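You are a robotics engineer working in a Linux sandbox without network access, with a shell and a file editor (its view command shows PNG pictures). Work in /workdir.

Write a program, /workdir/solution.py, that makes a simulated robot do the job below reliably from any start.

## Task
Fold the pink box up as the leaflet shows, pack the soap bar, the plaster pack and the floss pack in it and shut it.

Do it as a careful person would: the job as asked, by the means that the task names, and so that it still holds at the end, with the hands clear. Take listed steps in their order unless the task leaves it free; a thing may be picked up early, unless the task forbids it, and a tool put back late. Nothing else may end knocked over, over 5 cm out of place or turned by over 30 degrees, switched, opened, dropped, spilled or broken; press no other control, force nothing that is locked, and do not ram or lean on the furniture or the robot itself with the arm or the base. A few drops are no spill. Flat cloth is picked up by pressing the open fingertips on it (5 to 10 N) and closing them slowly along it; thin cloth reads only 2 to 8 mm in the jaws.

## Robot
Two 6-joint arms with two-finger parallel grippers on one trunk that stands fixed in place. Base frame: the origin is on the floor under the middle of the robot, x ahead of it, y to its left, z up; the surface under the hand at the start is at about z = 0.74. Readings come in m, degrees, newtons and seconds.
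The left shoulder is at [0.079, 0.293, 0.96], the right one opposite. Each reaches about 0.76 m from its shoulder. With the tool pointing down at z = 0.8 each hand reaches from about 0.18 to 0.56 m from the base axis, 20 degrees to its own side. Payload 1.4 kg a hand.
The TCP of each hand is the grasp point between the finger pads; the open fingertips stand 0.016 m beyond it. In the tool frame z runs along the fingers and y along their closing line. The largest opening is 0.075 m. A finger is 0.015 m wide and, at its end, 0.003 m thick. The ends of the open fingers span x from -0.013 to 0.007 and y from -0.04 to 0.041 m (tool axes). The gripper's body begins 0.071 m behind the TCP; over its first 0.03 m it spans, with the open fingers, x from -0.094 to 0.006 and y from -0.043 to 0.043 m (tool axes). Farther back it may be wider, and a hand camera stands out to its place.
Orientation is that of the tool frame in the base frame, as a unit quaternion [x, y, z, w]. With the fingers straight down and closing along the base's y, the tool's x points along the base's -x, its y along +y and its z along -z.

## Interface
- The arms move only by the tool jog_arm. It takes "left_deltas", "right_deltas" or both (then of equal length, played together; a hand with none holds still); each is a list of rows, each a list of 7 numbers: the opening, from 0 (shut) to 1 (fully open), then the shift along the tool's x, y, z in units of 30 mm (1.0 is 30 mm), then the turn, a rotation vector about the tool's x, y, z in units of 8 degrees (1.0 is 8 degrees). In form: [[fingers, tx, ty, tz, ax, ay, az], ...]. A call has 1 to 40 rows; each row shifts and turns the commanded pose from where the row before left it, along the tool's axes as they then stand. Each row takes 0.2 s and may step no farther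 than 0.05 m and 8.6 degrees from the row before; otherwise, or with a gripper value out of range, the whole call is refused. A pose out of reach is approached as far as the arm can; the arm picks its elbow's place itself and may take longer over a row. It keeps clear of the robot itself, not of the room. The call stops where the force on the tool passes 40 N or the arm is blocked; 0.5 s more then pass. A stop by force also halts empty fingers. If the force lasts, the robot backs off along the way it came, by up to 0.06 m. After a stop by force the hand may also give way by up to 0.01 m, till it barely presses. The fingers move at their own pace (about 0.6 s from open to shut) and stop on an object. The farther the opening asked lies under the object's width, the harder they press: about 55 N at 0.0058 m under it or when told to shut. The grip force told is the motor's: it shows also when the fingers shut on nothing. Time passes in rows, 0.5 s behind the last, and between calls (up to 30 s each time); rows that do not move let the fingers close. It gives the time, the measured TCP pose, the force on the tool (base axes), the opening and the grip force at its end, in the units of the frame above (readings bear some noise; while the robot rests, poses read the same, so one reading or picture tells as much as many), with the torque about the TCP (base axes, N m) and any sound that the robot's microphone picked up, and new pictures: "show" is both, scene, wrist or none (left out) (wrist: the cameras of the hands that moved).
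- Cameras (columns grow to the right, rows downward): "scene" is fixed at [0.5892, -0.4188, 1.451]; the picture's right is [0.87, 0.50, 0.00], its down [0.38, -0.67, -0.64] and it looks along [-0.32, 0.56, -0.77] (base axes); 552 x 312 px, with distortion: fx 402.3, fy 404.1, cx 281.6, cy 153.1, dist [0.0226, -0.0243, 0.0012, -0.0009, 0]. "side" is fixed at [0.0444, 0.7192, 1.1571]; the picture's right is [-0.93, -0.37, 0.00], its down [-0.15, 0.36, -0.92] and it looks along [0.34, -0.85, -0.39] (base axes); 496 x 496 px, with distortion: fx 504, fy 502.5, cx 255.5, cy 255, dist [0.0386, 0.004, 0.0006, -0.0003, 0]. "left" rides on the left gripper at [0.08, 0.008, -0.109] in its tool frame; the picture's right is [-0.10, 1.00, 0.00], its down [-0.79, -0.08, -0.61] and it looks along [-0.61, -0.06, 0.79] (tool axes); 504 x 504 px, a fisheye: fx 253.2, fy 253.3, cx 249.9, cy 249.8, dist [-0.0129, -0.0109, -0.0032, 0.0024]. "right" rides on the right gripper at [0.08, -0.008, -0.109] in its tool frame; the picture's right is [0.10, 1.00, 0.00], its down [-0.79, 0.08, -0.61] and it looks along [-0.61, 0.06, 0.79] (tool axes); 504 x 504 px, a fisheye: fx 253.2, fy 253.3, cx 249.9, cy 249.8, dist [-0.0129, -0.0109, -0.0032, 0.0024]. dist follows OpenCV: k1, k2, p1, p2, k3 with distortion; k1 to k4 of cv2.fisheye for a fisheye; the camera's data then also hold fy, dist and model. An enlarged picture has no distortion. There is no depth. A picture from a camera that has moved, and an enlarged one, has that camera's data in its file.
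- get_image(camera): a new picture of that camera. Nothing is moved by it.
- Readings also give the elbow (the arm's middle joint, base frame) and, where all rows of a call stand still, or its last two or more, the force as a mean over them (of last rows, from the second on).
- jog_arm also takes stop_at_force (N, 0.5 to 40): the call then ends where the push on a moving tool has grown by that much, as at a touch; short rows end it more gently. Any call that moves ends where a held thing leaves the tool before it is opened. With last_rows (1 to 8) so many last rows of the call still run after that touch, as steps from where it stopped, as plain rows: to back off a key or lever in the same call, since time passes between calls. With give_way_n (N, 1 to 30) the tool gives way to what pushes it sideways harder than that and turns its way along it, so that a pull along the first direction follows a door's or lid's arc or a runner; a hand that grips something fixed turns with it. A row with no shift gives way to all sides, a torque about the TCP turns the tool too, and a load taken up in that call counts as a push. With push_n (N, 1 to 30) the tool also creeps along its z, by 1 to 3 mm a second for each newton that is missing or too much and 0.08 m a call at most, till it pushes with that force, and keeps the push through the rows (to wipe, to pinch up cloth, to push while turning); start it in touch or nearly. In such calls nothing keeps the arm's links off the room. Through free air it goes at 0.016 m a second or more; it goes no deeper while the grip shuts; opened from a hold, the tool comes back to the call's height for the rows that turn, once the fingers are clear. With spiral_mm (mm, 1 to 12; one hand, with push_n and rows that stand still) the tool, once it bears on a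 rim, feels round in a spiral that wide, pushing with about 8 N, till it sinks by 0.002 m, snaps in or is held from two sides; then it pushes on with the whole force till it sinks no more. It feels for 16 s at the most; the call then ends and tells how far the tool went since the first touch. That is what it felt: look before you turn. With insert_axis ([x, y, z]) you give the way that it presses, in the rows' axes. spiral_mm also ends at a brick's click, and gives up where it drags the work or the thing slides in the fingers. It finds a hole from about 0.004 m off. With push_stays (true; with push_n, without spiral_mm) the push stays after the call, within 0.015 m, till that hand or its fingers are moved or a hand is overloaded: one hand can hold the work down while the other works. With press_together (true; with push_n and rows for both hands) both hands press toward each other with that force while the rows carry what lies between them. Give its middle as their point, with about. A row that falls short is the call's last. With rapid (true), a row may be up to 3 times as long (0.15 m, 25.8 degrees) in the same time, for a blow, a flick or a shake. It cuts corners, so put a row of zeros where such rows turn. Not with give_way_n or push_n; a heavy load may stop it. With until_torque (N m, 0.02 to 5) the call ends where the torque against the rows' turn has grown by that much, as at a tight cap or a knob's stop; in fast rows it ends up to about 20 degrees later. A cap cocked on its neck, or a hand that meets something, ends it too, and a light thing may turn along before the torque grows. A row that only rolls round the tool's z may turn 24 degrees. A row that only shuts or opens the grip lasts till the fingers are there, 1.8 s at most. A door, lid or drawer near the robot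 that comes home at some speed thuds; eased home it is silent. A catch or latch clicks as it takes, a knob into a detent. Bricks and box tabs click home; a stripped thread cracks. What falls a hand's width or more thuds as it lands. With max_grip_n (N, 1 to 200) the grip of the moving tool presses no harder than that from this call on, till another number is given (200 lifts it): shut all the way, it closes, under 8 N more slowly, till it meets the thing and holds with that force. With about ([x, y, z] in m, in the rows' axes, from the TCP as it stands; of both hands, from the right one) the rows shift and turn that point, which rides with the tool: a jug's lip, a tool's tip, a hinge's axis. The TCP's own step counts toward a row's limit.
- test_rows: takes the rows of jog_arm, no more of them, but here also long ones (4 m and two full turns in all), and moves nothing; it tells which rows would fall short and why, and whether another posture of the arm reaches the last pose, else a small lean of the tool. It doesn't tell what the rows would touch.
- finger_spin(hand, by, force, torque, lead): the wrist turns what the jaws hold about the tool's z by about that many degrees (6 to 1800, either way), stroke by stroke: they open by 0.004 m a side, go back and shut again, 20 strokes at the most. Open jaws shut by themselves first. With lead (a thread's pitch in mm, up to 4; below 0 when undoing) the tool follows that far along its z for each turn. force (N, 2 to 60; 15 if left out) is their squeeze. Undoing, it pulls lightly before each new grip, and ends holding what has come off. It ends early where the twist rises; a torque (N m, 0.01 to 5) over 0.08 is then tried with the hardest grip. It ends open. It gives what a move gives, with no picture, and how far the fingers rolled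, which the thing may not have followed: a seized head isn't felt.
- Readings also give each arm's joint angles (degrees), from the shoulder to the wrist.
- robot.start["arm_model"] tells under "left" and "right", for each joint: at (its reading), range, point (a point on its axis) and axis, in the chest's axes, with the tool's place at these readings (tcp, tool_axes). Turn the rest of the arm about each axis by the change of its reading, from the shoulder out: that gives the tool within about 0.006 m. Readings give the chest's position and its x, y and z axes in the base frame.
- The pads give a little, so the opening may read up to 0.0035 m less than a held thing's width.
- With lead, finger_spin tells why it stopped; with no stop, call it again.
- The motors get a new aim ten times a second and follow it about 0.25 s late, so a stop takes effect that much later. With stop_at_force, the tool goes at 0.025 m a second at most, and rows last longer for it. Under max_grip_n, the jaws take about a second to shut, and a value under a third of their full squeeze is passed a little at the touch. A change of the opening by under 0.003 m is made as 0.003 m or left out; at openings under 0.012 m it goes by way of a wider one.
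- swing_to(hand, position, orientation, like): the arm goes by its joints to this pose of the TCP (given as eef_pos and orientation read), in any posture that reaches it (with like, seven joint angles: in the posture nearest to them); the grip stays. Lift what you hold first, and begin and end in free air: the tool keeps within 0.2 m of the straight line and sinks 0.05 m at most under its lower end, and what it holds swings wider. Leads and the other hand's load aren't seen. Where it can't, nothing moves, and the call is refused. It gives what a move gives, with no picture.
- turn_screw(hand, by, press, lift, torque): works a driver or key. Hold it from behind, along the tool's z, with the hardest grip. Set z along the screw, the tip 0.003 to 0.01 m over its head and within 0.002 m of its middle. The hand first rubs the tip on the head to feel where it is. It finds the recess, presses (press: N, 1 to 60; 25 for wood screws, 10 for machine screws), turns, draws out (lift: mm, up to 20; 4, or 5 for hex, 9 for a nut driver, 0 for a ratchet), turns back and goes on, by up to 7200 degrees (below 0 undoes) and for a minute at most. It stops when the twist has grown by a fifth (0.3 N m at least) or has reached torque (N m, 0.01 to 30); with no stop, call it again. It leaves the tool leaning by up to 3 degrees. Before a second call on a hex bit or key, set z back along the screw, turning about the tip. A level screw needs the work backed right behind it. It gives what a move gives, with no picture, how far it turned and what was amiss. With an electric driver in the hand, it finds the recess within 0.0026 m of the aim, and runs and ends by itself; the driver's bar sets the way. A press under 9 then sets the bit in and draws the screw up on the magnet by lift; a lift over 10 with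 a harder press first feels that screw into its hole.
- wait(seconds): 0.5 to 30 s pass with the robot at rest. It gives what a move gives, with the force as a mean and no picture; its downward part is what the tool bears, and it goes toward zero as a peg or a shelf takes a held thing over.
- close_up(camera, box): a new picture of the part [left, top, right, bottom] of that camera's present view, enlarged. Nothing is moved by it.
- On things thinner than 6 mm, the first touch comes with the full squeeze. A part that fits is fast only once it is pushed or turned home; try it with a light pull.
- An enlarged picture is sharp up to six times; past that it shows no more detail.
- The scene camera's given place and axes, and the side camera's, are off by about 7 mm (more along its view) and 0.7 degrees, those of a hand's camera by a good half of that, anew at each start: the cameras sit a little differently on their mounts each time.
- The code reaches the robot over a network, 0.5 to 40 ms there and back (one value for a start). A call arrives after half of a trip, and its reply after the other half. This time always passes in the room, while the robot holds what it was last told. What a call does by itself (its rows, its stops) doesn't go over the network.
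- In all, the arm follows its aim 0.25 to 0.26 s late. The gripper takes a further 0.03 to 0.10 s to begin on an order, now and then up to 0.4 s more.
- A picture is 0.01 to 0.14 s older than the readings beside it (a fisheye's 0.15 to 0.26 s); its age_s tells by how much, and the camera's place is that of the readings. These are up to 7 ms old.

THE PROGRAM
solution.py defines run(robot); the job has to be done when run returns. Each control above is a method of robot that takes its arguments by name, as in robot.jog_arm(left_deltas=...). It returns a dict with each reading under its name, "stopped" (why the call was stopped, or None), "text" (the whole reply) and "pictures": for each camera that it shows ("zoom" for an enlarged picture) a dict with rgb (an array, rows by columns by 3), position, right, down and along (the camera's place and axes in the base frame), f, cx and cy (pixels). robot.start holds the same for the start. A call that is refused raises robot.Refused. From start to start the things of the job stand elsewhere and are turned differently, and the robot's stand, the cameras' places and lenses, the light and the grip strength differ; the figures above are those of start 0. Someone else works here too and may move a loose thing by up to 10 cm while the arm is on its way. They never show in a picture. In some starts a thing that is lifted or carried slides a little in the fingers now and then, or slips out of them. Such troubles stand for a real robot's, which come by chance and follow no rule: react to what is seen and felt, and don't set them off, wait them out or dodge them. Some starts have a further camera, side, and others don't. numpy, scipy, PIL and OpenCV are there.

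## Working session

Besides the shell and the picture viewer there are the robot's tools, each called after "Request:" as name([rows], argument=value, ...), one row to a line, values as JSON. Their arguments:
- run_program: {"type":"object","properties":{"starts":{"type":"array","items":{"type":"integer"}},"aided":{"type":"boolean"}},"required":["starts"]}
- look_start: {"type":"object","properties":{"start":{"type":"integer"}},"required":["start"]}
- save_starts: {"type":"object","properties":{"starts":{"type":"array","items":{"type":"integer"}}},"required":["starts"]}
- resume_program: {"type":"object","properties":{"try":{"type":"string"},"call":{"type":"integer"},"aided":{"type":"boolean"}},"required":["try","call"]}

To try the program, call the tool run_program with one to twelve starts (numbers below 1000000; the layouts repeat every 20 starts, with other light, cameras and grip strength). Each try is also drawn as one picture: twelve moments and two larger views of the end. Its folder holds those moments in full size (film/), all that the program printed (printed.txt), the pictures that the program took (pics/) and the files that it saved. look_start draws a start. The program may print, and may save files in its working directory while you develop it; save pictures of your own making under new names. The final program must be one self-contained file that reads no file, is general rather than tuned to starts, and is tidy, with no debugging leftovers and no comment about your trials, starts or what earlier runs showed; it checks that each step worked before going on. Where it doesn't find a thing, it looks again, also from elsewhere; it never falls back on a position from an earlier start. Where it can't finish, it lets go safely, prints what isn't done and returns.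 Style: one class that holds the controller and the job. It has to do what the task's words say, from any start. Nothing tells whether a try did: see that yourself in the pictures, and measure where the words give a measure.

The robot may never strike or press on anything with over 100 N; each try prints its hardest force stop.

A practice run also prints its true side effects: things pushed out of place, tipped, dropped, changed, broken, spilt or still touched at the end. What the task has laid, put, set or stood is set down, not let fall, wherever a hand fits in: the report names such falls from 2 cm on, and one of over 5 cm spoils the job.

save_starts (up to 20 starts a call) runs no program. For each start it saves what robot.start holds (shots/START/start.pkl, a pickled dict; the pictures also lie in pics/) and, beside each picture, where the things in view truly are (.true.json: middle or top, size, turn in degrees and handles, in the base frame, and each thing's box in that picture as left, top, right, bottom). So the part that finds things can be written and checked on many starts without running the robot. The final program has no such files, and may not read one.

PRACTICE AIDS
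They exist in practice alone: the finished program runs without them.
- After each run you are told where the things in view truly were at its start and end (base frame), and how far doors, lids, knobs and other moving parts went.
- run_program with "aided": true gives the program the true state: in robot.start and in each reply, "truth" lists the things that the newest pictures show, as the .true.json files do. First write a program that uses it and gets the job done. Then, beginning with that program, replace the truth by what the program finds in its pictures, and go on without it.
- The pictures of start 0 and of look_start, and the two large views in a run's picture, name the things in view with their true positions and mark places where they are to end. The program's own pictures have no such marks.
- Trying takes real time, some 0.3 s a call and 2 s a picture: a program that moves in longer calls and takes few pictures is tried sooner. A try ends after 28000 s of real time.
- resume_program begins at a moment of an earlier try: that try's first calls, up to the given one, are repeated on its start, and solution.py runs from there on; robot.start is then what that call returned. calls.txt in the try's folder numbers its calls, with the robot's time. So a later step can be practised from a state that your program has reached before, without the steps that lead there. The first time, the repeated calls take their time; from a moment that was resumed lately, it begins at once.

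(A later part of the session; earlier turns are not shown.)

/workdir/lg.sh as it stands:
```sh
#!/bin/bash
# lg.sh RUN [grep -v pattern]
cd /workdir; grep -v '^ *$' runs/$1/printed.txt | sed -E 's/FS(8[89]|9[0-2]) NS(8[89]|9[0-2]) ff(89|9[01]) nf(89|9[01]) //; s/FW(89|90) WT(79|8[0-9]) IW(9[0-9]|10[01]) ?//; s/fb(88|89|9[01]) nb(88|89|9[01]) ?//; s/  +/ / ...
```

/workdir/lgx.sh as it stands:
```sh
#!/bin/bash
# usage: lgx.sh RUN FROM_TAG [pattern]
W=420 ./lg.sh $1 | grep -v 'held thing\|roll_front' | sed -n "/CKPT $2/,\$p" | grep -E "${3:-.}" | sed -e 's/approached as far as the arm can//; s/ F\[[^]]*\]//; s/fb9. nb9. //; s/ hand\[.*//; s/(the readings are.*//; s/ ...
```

```bash
cd /workdir && for n in 124 142 146 151 154 155 156; do echo == $n; ./lgx.sh 087_start$n cal 'MISHAP|Mishap|bendfit|bent|CKPT (back|lid|end)|force' | cut -c1-150 | head -40; done
```

```text
== 124
1031.6 #591 CKPT back: box(408 -51 12.0) BW91 LID12 FL1
 bendfit #600 m87 before [44.5 9.7 0. 0. 0. ] after [44.3 9.9 0. 0. 0. ] true [42.6 11.9 0. 0.1 1.2] tip [0.2 -1.9 -0.5]
1065.7 #613 bent near wing: box(408 -50 12.0) BW42 LID12 nw68 FL1
 bendfit #617 m23 before [44.5 14. 68. 0. 0. ] after [42.5 9.7 68.7 0. 0. ] true [42.3 11.9 67.7 0.1 1.2] tip [0.9 -3.8 0.1]
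1088.4 #629 bent near wing: box(407 -49 14.0) BW39 LID12 nw91 FL1
 bendfit #633 m704 before [44.5 4. 92. 0. 0. ] after [42.5 3.5 91.7 0. 0. ] true [39.1 11.9 90.9 0.1 1.2] tip [1.4 -4.5 3.3]
1098.0 #637 MISHAP Failed [fold_lid, bend, bend]: box(407 -49 14.0) BW39 nw91 FL1
Mishap: the far wing is not between the fingers.
 bendfit #664 m104 before [40.3 -3.5 90.8 -0.5 1.4] after [39.5 -2.4 90.7 -0.2 1.7] true [38.1 -0.4 90.9 0.1 1.2] tip [-0.8 0. 1.6]
1166.2 #676 bent far wing: box(406 -48 14.0) BW42 fw67 nw91 FL1
 bendfit #680 m1 before [40.3 4. 90.7 67. 1.7] after [41.2 0.5 90.9 66.4 -0.2] true [41.9 -0.4 90.9 67.1 1.2] tip [1.2 -0.7 0.9]
1190.4 #693 bent far wing: box(408 -46 12.0) BW39 fw92 nw91 FL1
 bendfit #697 m168 before [40.3 2. 90.9 92. -0.2] after [38.5 4. 90.9 90.1 0.2] true [38.7 -0.4 90.9 91.7 1.2] tip [-2.4 -2.3 0.8]
1215.9 #710 bent flap: box(408 -46 12.0) BW41 fw92 nw91 FL62
1239.6 #721 CKPT lid: box(408 -46 12.0) BW41 fw92 nw84 FL62
1402.0 #828 CKPT end: box(408 -45 12.0) BW40 LID95 fw91 nw88 FL85
== 142
711.7 #444 CKPT back: box(336 -43 2.0) BW91 LID15 FL1
 bendfit #453 m54 before [44.5 13.4 0. 0. 0. ] after [44.2 13.6 0. 0. 0. ] true [43. 14.9 0. 0.2 1.2] tip [-1.9 -4. -0.1]
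745.0 #465 bent near wing: box(336 -43 2.0) BW39 LID15 nw68 FL1
 bendfit #469 m1 before [44.5 14. 68. 0. 0. ] after [40.3 12.3 68. 0. 0. ] true [38.6 14.9 67.5 0.2 1.2] tip [-0.4 -3.4 -0.1]
767.4 #481 bent near wing: box(334 -43 4.0) BW27 LID6 nw89 FL1
 bendfit #487 m404 before [44.5 4. 92. 0. 0. ] after [41.2 3.4 91.8 0. 0. ] true [27.4 6.4 89.2 0.2 1.2] tip [3.1 -4.5 2.4]
778.1 #490 MISHAP Failed [fold_lid, bend, bend]: box(334 -43 4.0) BW27 LID14 nw89 FL1
Mishap: the far wing is not between the fingers.
 bendfit #517 m103 before [29.8 11.7 90.1 -1. 0.6] after [28.9 13. 90.1 -1.5 -2.1] true [27.5 14.2 89.2 0.2 1.2] tip [-0.3 -0.6 0.4]
843.0 #529 bent far wing: box(335 -43 4.0) BW33 LID14 fw67 nw89 FL1
 bendfit #533 m1 before [29.8 4. 90.1 67. -2.1] after [33.1 6.6 90. 67.2 -1.9] true [33.4 6.2 89.2 67. 1.2] tip [-0.1 -1.4 0.5]
867.3 #547 bent far wing: box(334 -41 5.0) BW34 LID6 fw92 nw89 FL-1
 bendfit #551 m65 before [29.8 2. 90. 92. -1.9] after [33.8 6.4 89.8 92. -1.6] true [33.7 6.2 89.2 91.6 -1. ] tip [3.6 0.7 1.5]
876.9 #554 MISHAP Failed [fold_lid, bend, bend]: box(334 -41 5.0) BW34 LID7 fw92 nw89 FL-1
Mishap: the flap is not between the fingers.
 bendfit #581 m60 before [35.2 5. 90. 91.9 -1.9] after [34.8 5.2 89.9 91.7 -1.1] true [33.5 6.8 89.1 91.6 -1. ] tip [-0.7 -1.7 -0.5]
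940.4 #593 bent flap: box(335 -41 5.0) BW33 LID7 fw92 nw89 FL60
963.5 #604 CKPT lid: box(335 -41 5.0) BW33 LID10 fw92 nw89 FL60
1127.6 #711 CKPT end: box(335 -40 5.0) BW33 LID95 fw91 nw89 FL85
== 146
308.3 #191 pinch_lift: R[-109.2 -55.4 9.6] box(367 -39 7.0) FS79 NS10 ff-1 fb-1 stopped in row 5 (right hand): the force on the tool passed its limit 
862.8 #545 CKPT back: box(344 -61 3.0) BW91 LID15 FL1
 bendfit #554 m70 before [44.9 13.2 0. 0. 0. ] after [44.7 13.4 0. 0. 0. ] true [43.1 15.3 0.2 0.1 1.2] tip [-2.5 -2.3 -0.3]
897.1 #566 bent near wing: box(343 -60 3.0) BW40 LID15 nw68 FL1
 bendfit #570 m58 before [44.9 14. 68. 0. 0. ] after [40.6 11.7 68.4 0. 0. ] true [39.7 15.3 67.6 0.1 1.2] tip [0.4 -3.8 0.3]
920.5 #582 bent near wing: box(341 -61 5.0) BW30 LID15 nw90 FL1
 bendfit #586 m1435 before [44.9 4. 92. 0. 0. ] after [44.4 3.7 92. 0. 0. ] true [30.3 15.3 89.5 0.1 1.2] tip [1.1 1.8 -0.2]
930.3 #590 MISHAP Failed [fold_lid, bend, bend]: box(341 -61 5.0) BW30 LID15 nw90 FL1
Mishap: the far wing is not between the fingers.
 bendfit #617 m200 before [32.3 7.3 90.4 -0.8 0.5] after [32.8 6.4 90.4 -0.8 2.1] true [30.3 9.4 89.5 0.1 1.2] tip [1.1 -0.2 1.1]
997.3 #629 bent far wing: box(342 -60 5.0) BW37 LID9 fw67 nw90 FL1
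 bendfit #633 m3 before [32.3 4. 90.4 67. 2.1] after [36.6 5.7 90.5 67.1 1.4] true [37.2 9.4 89.5 67. 1.2] tip [-0.1 1.6 -0.2]
1022.3 #646 bent far wing: box(340 -59 6.0) BW37 LID9 fw92 nw90 FL-1
 bendfit #650 m378 before [32.3 2. 90.5 92. 1.4] after [33. 1.9 90.5 92.2 1.4] true [37.3 9.4 89.5 91.7 -1.1] tip [-0.7 0.1 -0.6]
1032.2 #653 MISHAP Failed [fold_lid, bend, bend]: box(341 -59 6.0) BW34 LID9 fw92 nw90
Mishap: the flap is not between the fingers.
 bendfit #680 m87 before [35.4 7.3 90.4 92. -1.4] after [35. 7.5 90.2 91.7 -0.6] true [33.6 9.4 89.5 91.7 -0.8] tip [1.2 -2.1 0.7]
1096.0 #692 bent flap: box(341 -58 6.0) BW34 LID9 fw92 nw90 FL59
1119.2 #703 CKPT lid: box(341 -58 6.0) BW34 LID10 fw92 nw89 FL59
1277.2 #801 CKPT end: box(340 -58 6.0) BW34 LID95 fw92 nw89 FL85
== 151
836.0 #482 CKPT back: box(405 -51 13.0) BW91 LID12 FL1
 bendfit #491 m56 before [43.4 10.6 0. 0. 0. ] after [43.1 10.9 0. 0. 0. ] true [42.2 12.1 0. 0.1 1.2] tip [-0.5 -2.9 0.3]
868.7 #502 bent near wing: box(405 -50 13.0) BW40 LID12 nw68 FL1
 bendfit #506 m1 before [43.4 14. 68. 0. 0. ] after [40.6 11.2 67.7 0. 0. ] true [39.9 12.1 67.6 0.1 1.2] tip [0.9 -3.1 0. ]
892.5 #520 bent near wing: box(404 -51 15.0) BW35 LID12 nw90 FL1
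 bendfit #524 m750 before [43.4 4. 92. 0. 0. ] after [40.6 3.7 91.8 0. 0. ] true [34.6 12.1 90.5 0.1 1.2] tip [2.1 -4.1 2.9]
901.3 #527 MISHAP Failed [fold_lid, bend, bend]: box(404 -51 15.0) BW35 LID2 nw90 FL1
Mishap: the far wing is not between the fingers.
 bendfit #554 m169 before [36. -0.6 90.1 -0.1 1.2] after [35.6 0.1 90.3 -0.3 1.3] true [34.6 1.5 90.5 0.1 1.2] tip [-0.7 0.8 0.4]
969.0 #566 bent far wing: box(405 -50 15.0) BW41 LID2 fw67 nw90 FL1
 bendfit #570 m3 before [36. 4. 90.3 67. 1.3] after [36.5 5.3 90.1 65.1 0.6] true [40.7 1.5 90.5 66.9 1.2] tip [0.6 1.9 -0.4]
993.2 #583 bent far wing: box(404 -49 15.0) BW40 LID2 fw92 nw90 FL-1
 bendfit #587 m146 before [36. 2. 90.1 92. 0.6] after [37.6 1.1 90.3 91.9 -0. ] true [40.3 1.5 90.5 92. -1.2] tip [-0.3 -0.2 -0. ]
1017.5 #599 bent flap: box(404 -48 15.0) BW39 LID2 fw92 nw90 FL60
1041.6 #610 CKPT lid: box(404 -48 15.0) BW39 LID2 fw92 nw90 FL60
1205.3 #720 CKPT end: box(403 -48 15.0) BW39 LID95 fw92 nw90 FL85
== 154
734.7 #468 CKPT back: box(341 -78 4.0) BW91 LID29 FL1
 bendfit #477 m95 before [43.1 11.1 0. 0. 0. ] after [42.9 11.2 0. 0. 0. ] true [42.1 12. 0. 0.5 1.2] tip [-1.1 -2.7 -0.1]
768.0 #489 bent near wing: box(341 -77 4.0) BW42 LID12 nw68 FL1
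 bendfit #493 m0 before [43.1 14. 68. 0. 0. ] after [41.7 10.7 68.4 0. 0. ] true [42. 12. 67.8 0.5 1.2] tip [0.4 -3.4 -0.8]
791.1 #505 bent near wing: box(340 -76 6.0) BW39 LID12 nw91
 bendfit #509 m5 before [43.1 4. 92. 0. 0. ] after [38.1 0.9 90.4 0. 0. ] true [38.9 12. 91.2 0.5 0.4] tip [1.6 -4.7 2.5]
801.4 #514 MISHAP Failed [fold_lid, bend, bend]: box(340 -79 5.0) BW39 fw1 nw91
Mishap: the far wing is not between the fingers.
 bendfit #541 m242 before [37.1 -1.1 91.8 0.3 -0.2] after [36.2 0.1 91.7 0.6 -1. ] true [36. 0.1 91.2 1.4 0.4] tip [-0.6 -0.6 0.2]
866.9 #553 bent far wing: box(339 -79 5.0) BW41 fw67 nw91
 bendfit #557 m3 before [37.1 4. 91.7 67. -1. ] after [36.9 4.2 91.6 66.9 -1.2] true [41.2 0.1 91.2 66.8 0.4] tip [-0.5 0.9 -1.2]
890.8 #569 bent far wing: box(340 -76 4.0) BW41 fw92 nw91 FL-1
 bendfit #573 m150 before [37.1 2. 91.6 92. -1.2] after [38. 1.8 91.6 91. -0.7] true [41.4 0.1 91.2 91.8 -1.1] tip [-1.5 -0.1 -1.7]
914.6 #585 bent flap: box(339 -76 5.0) BW40 fw92 nw91 FL61
937.9 #596 CKPT lid: box(339 -76 5.0) BW40 LID1 fw92 nw91 FL61
1090.2 #694 CKPT end: box(339 -78 4.0) BW40 LID95 fw91 nw91 FL85
== 155
210.4 #127 pinch_lift: R[-109.7 -55.8 7.4] box(432 -81 5.0) NS14 stopped in row 4 (right hand): the force on the tool passed its limit at 40 N 
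911.8 #552 CKPT back: box(406 -46 12.0) BW91 LID12 FL1
 bendfit #561 m57 before [44.6 10.2 0. 0. 0. ] after [44.3 10.3 0. 0. 0. ] true [42.5 12.3 0. 0.2 1.3] tip [-1. -3.3 0.6]
946.1 #573 bent near wing: box(406 -45 12.0) BW40 LID12 nw67 FL1
 bendfit #577 m0 before [44.6 14. 68. 0. 0. ] after [41.4 10.9 67.5 0. 0. ] true [40. 12.3 67.4 0.2 1.3] tip [1.2 -3.6 0.3]
970.3 #590 bent near wing: box(404 -47 14.0) BW33 LID12 nw90 FL1
 bendfit #594 m1442 before [44.6 4. 92. 0. 0. ] after [43.4 4.1 92. 0. 0. ] true [32.9 12.3 89.7 0.2 1.2] tip [2. -2.9 3.1]
978.5 #596 MISHAP Failed [fold_lid, bend, bend]: box(404 -47 14.0) BW33 LID2 nw90 FL1
Mishap: the far wing is not between the fingers.
 bendfit #623 m178 before [35.1 -0.2 90.5 -0.6 0.8] after [34.3 0.6 90.2 -0.1 0.8] true [32.9 2.2 89.6 0.2 1.2] tip [-1.4 -0.6 1.2]
1045.3 #634 bent far wing: box(404 -47 14.0) BW38 LID2 fw67 nw90 FL1
 bendfit #638 m1 before [35.1 4. 90.2 67. 0.8] after [36.2 4.1 90.1 67.2 0.4] true [37.6 2.3 89.6 66.6 1.2] tip [0.1 -1.4 0.1]
1070.0 #650 bent far wing: box(403 -45 14.0) BW38 LID2 fw92 nw90 FL-1
 bendfit #654 m120 before [35.1 2. 90.1 92. 0.4] after [37.6 1.8 90.2 91.1 0. ] true [37.9 2.3 89.6 91.6 -1.3] tip [-0.7 -0.7 -0. ]
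1095.2 #666 bent flap: box(404 -45 14.0) BW37 LID3 fw92 nw90 FL61
1119.2 #677 CKPT lid: box(404 -45 14.0) BW37 LID3 fw92 nw90 FL61
1275.7 #778 CKPT end: box(404 -45 14.0) BW37 LID95 fw91 nw89 FL85
== 156
856.5 #519 CKPT back: box(352 -47 5.0) BW91 LID13 FL1
 bendfit #528 m49 before [44.2 11.6 0. 0. 0. ] after [44.1 11.9 0. 0. 0. ] true [42.7 13.3 0.3 0.2 1.2] tip [-0. -3. 0.5]
892.1 #542 bent near wing: box(352 -46 5.0) BW39 LID13 nw68 FL1
 bendfit #546 m0 before [44.2 14. 68. 0. 0. ] after [39.9 11.5 68.4 0. 0. ] true [38.6 13.3 67.6 0.2 1.2] tip [-0.1 -4.3 0.2]
915.5 #559 bent near wing: box(351 -47 6.0) BW29 LID13 nw87 FL1
 bendfit #563 m542 before [44.2 4. 92. 0. 0. ] after [41.4 3.7 92. 0. 0. ] true [29.4 13.3 86.8 0.2 1.2] tip [2.3 -4.3 3.2]
924.6 #566 MISHAP Failed [fold_lid, bend, bend]: box(351 -47 6.0) BW29 LID12 nw87 FL1
Mishap: the far wing is not between the fingers.
 bendfit #593 m168 before [31.4 9. 87.8 -0.7 1.2] after [31. 9.7 87.9 -1.2 -0.5] true [29.4 11.5 86.8 0.2 1.2] tip [1.5 -0.5 0.7]
991.9 #604 bent far wing: box(351 -46 6.0) BW35 LID12 fw67 nw87 FL1
 bendfit #608 m3 before [31.4 4. 87.9 67. -0.5] after [35.8 8.2 87.9 66.7 -0.3] true [35.2 8.7 86.8 66.7 1.2] tip [0.3 -0.1 1.1]
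1016.3 #620 bent far wing: box(349 -45 8.0) BW35 LID9 fw91 nw87 FL-1
 bendfit #624 m255 before [31.4 2. 87.9 92. -0.3] after [33.8 4.9 87.9 92. -0.3] true [35.1 8.7 86.8 91.3 -1.1] tip [0.2 -0.2 -0.5]
1025.6 #627 MISHAP Failed [fold_lid, bend, bend]: box(349 -45 8.0) BW35 LID8 fw91 nw87 FL-1
Mishap: the flap is not between the fingers.
 bendfit #654 m116 before [36.1 7. 87.5 91.3 -1.4] after [35.3 8.3 87.5 91.2 -2.7] true [34.7 8.7 86.7 91.3 -1.1] tip [2.6 0.4 -0.5]
1089.2 #666 bent flap: box(353 -44 8.0) BW31 LID9 fw91 nw87 FL59
1111.8 #677 CKPT lid: box(353 -44 8.0) BW31 LID12 fw91 nw87 FL59
1264.3 #776 CKPT end: box(353 -44 8.0) BW31 LID95 fw91 nw88 FL85
```

```bash
cd /workdir && cat dev/harness.py dev/full.py dev/fresh.py dev/tail.py | cut -c1-220
```

```text
import pickle, time, inspect
np.set_printoptions(precision=1, suppress=True, linewidth=190)
SHORT={'far side':'FS','near side':'NS','far front ear':'ff','near front ear':'nf','far back ear':'fb','near back ear':'nb','front wall':'FW','wall top':'WT','inner wall':'IW','back wall':'BW','lid':'LID','far wing':'fw'
def truth_name(k,handed):
    f,n=('right','left') if handed>0 else ('left','right')
    return k.replace('far',f).replace('near ',n+' ').replace('wing','lid wing').replace('flap','lid flap')
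class Dev(BoxPacker):
    misses=[];tries=4;verbose=1;cheat=False;finger=0;clicks=0;adrift=set()
    def truth(s,r=None):
        d=s.__dict__.setdefault('known',{})
        d.update({t['name'].replace('pink box ',''):t for t in (r or s.reading).get('truth',[])});return d
    def true_shape(s):
        t=s.truth();b=t.get('pink box');sh=s.state[:SHAPE].copy()
        if b is None or s.mock:return sh
        sh[:2]=b['centre'][:2];sh[3]=np.radians(b['yaw'])
        for k in SHORT:
            n=truth_name(k,sh[HANDED])
            if n in t:sh[FOLD[k]]=np.radians(t[n]['now'])
        return sh
    @property
    def mock(s): return type(s.robot.r).__name__=='Mock'
    def say(s,tag,*hands):
        if s.mock:return
        t=s.truth();b=t.get('pink box');o='%5.1f #%d %s:'%(s.reading['time'],s.robot.n,tag)
        for h in hands:o+=' %s%s w%.1f g%.0f F%s'%(h[0].upper(),s.fingertip(h,s.finger),s.width(h),s.reading[h+'_grip_force'],np.round(s.reading[h+'_force']).astype(int))
        if b:
            sh=s.true_shape();o+=' box(%.0f %.0f %.1f t%.0f)'%(sh[0]*1000,sh[1]*1000,b['yaw'],b['tilt'])
            o+=' '+' '.join('%s%.0f'%(SHORT[k],np.degrees(sh[FOLD[k]])) for k in SHORT if abs(sh[FOLD[k]])>0.015)
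        ex=[l for l in s.reading['text'].split('\n') if not l.startswith(('left_','right_','chest','time','stops so','left joints','right joints','truth'))]
        print(o,*[e[:200] for e in ex])
    def box_from_truth(s):
        t=s.truth(s.robot.start)['pink box'];s.state[:5]=t['centre'][0],t['centre'][1],0.74,np.radians(t['yaw']),np.sign(np.cos(np.radians(t['yaw'])))
    def caller(s):
        own={n for n in dir(Dev) if n in Dev.__dict__}|{'move','move_both','jog','travel','settle','ease','follow','trace'}
        for f in inspect.stack(0)[2:]:
            if f.function not in own and not f.function.startswith('<'):return f.function
    def jog(s,steps,**k):
        if s.mock:s.robot.r.tag=s.caller()
        q0={h:s.read_joints(h) for h in steps};r=super().jog(steps,**k)
        if not s.mock:
            with open('jogs.pkl','ab') as f:pickle.dump(dict(n=s.robot.n,who=s.caller(),ok=r,q0=q0,steps=steps,reading={k:v for k,v in s.reading.items() if k not in('pictures','text','truth')}),f)
        if s.verbose>1 or not r or 'heard' in s.reading:s.say(s.caller(),*steps)
        return r
    split=False
    def move(s,hand,aims,*a,**k):
        if not s.split:return super().move(hand,aims,*a,**k)
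        return all([super(Dev,s).move(hand,[aim],*a,**k) for aim in aims])
    def inspect(s,hand,name,degrees,*a):
        if s.mock:return s.expect(name,degrees,3)
        return super().inspect(hand,name,degrees,*a)
    def wait(s,t):
        super().wait(t)
        if t>2 and s.caller() in('bend','raise_back'):s.say('held',s.hand_at(1))
    def bend(s,hand,b):
        super().bend(hand,b);s.say('bent '+b.panel)
    def fit_view(s,name,view):
        if s.mock:return 0
        b=inspect.stack(0)[1].function=='bend'
        if b:
            s.truth(s.robot.get_image(camera='scene'));N=('back wall','lid','near wing','far wing','flap');a0=np.array([s.angle(n) for n in N]);t0=s.fingertip(name)
        r=super().fit_view(name,view);s.misses.append(round(r*1000))
        if b:
            sh=s.true_shape();print('   bendfit #%d m%d'%(s.robot.n,r*1000),'before',a0,'after',np.array([s.angle(n) for n in N]),'true',np.degrees([sh[FOLD[n]] for n in N]),'tip',s.fingertip(name)-t0)
        return r
    def look(s,name,view=None):
        if s.mock:return View(s.robot.start['pictures'][name],np.eye(4))
        view=view or BoxPacker.view(s,name);s.misses=[]
        before={k:(v.copy() if hasattr(v,'copy') else v) for k,v in s.__dict__.items() if k in('state','covariance','joints','slack')}
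        t0=s.tool(name)
        try:return super().look(name,view)
        finally:
            sh=s.true_shape();d=s.state[:SHAPE]-sh;d[3]=(d[3]+np.pi)%(2*np.pi)-np.pi
            pickle.dump(dict(before,name=name,picture=view.picture,true=sh,after=s.state.copy(),reading={k:v for k,v in s.reading.items() if k not in('pictures','text')},model=s.model,chest=s.chest,mount=s.mount),open('l
            if s.verbose:print('   look #%d %s %s: m%s err%s %.1f'%(s.robot.n,name,s.caller(),s.misses,d[:3]*1000,np.degrees(d[3])),*['%s%+.0f'%(SHORT[k],np.degrees(d[FOLD[k]])) for k in SHORT if abs(d[FOLD[k]])>0.035],'
    TAGS=dict(set_up='cal',fold_sides='sides',fold_ears='ears',fold_front='front',fold_lid='lid',raise_back='back',pack='packed',shut='end')
    def attempt(s,step,*a):
        class W:
            def __eq__(w,o):return step==o
            def __ne__(w,o):return step!=o
            def __call__(w):
                try:step()
                except Exception as e:
                    import traceback;s.say('MISHAP %s %s'%(type(e).__name__,[x.name for x in traceback.extract_tb(e.__traceback__)][1:]));raise
        r=super().attempt(W(),*a)
        if step.__name__ in('set_up','pack','shut') and r and not s.mock:print(s.goods_err(GOODS))
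        if r:s.ckpt(s.TAGS[step.__name__])
        return r
    def try_blank(s,place,pictures):
        r=super().try_blank(place,pictures);print('   try_blank',place*[1000,1000,57.3],'->',s.state[[0,1,3]]*[1000,1000,57.3],'miss',round(r*1000));return r
    def find_box(s,creases):
        if s.mock:
            s.view=lambda n:View(s.robot.start['pictures'][n],np.eye(4));s.overlook()
            for h in HANDS:s.park(h,ALOFT)
            return
        V=[];v0=s.view;s.view=lambda n:V.append((n,v0(n))) or V[-1][1]
        before={k:(v.copy() if hasattr(v,'copy') else v) for k,v in s.__dict__.items() if k in('state','covariance','joints','slack','model','chest','mount')}
        try:super().find_box(creases)
        finally:del s.view
        s.truth(s.robot.get_image(camera='scene'))
        sh=s.true_shape();d=s.state[:SHAPE]-sh;pickle.dump(dict(before,V=[(n,v.picture) for n,v in V],true=sh),open('fbox_%03d.pkl'%s.robot.n,'wb'))
        print('   find_box #%d err%s %.1f'%(s.robot.n,d[:3]*1000,(np.degrees(d[3])+180)%360-180),*['%s%+.0f'%(SHORT[k],np.degrees(d[FOLD[k]])) for k in SHORT if abs(d[FOLD[k]])>0.035])
    def crease(s,name):
        super().crease(name);s.say('creased '+name)
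    def goods_err(s,names):
        t=s.truth();o=[]
        for g in names:
            p={**s.goods,**s.packed}[g]
            if g in t:o.append('%s(%.0f %.0f %.0f) true(%.0f %.0f %.0f %.0f t%d)'%(g[:4],p[0]*1000,p[1]*1000,np.degrees(p[2]),*np.array(t[g]['centre'])*1000,t[g]['yaw'],t[g]['tilt']))
        return ' '.join(o)
    def search_good(s,name,views,*a,**k):
        if not s.mock:pickle.dump(dict(v=[tuple(v) for v in views],name=name,a=a,state=s.state,goods=s.goods,T=s.truth()),open('view_%03d.pkl'%s.robot.n,'wb'))
        r=super().search_good(name,views,*a,**k);s.score=r[1];return r
    def sight(s,hand,name,*a):
        r=super().sight(hand,name,*a);print('   sight #%d %s %s sc%.2f %s'%(s.robot.n,s.caller(),r,s.score,s.goods_err([name])));return r
    def shift_box(s,side,place):
        print('   shift to',place*[1000,1000,57.3]);r=super().shift_box(side,place);s.say('shifted');return r
    def drag(s,name,target):
        print('   drag',name,'to',target*[1000,1000,57.3]);return super().drag(name,target)
    def zoom(s,cam,P,w):
        if s.mock:return
        P=carry(box_frame(s.state),np.array(P)*MM);p=s.robot.start['pictures'][cam]
        c=s.camera(cam,p)[0];u=project(p,c,P);k=p['f']*w*MM/((P-c[:3,3])@c[:3,2])/2;H,W=p['rgb'].shape[:2];ky=k*H/W
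        return s.robot.close_up(camera=cam,box=[int(max(0,u[0]-k)),int(max(0,u[1]-ky)),int(min(W,u[0]+k)),int(min(H,u[1]+ky))])
    def ckpt(s,tag):
        if s.mock:return
        s.say('CKPT '+tag)
        d={k:v for k,v in s.__dict__.items() if k not in('robot',)};d['strokes']=[BENDS.index(b) for b in s.strokes];d['start0']=s.robot.start;d['n']=s.robot.n
        pickle.dump(d,open('ck_%s.pkl'%tag,'wb'))
class Count:
    def __init__(s,r,n=0): s.r=r;s.n=n;s.start=r.start;s.Refused=r.Refused
    def __getattr__(s,k):
        def f(**kw):
            s.n+=1;return getattr(s.r,k)(**kw)
        return f
def fresh(robot,cls=None):
    s=(cls or Dev)(Count(robot))
    if s.mock:robot.bind(s)
    return s
def resume(robot,path,cls=None):
    d=pickle.load(open('/workdir/runs/%s/ck_%s.pkl'%tuple(path.split(':')),'rb'));s=object.__new__(cls or Dev);st=d.pop('start0');n=d.pop('n');s.__dict__.update(d);s.strokes=[BENDS[i] for i in d.get('strokes',range(5))];
    if s.mock:robot.r=dict(s.reading);robot.bind(s)
    return s
def go(s,after=None,until=None):
    L=[x[1:] for x in s.steps()];names=[s.TAGS[f.__name__] for f,_ in L]
    for n,f in list(zip(names,L))[names.index(after)+1 if after else 0:]:
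        if not s.attempt(*f,s.tries):print('NOT DONE',n);return
        if n==until:break
    print('DONE')
def auto(robot,*paths):
    for p in paths:
        d=pickle.load(open('/workdir/runs/%s/ck_%s.pkl'%tuple(p.split(':')),'rb'))
        if abs(d['reading']['time']-robot.start['time'])<3 and np.abs(np.subtract(d['reading']['left_eef_pos'],robot.start['left_eef_pos'])).max()<.003:return resume(robot,p)
    raise SystemExit('no checkpoint %s'%robot.start['time'])
def run(robot):
    s=fresh(robot);s.truth(robot.start);go(s)


_run=run
def run(robot):
    try: _run(robot)
    except Failed as e: print('FAILED',e)
    finally:
        if type(robot).__name__!='Mock': print(' '*2600)
```

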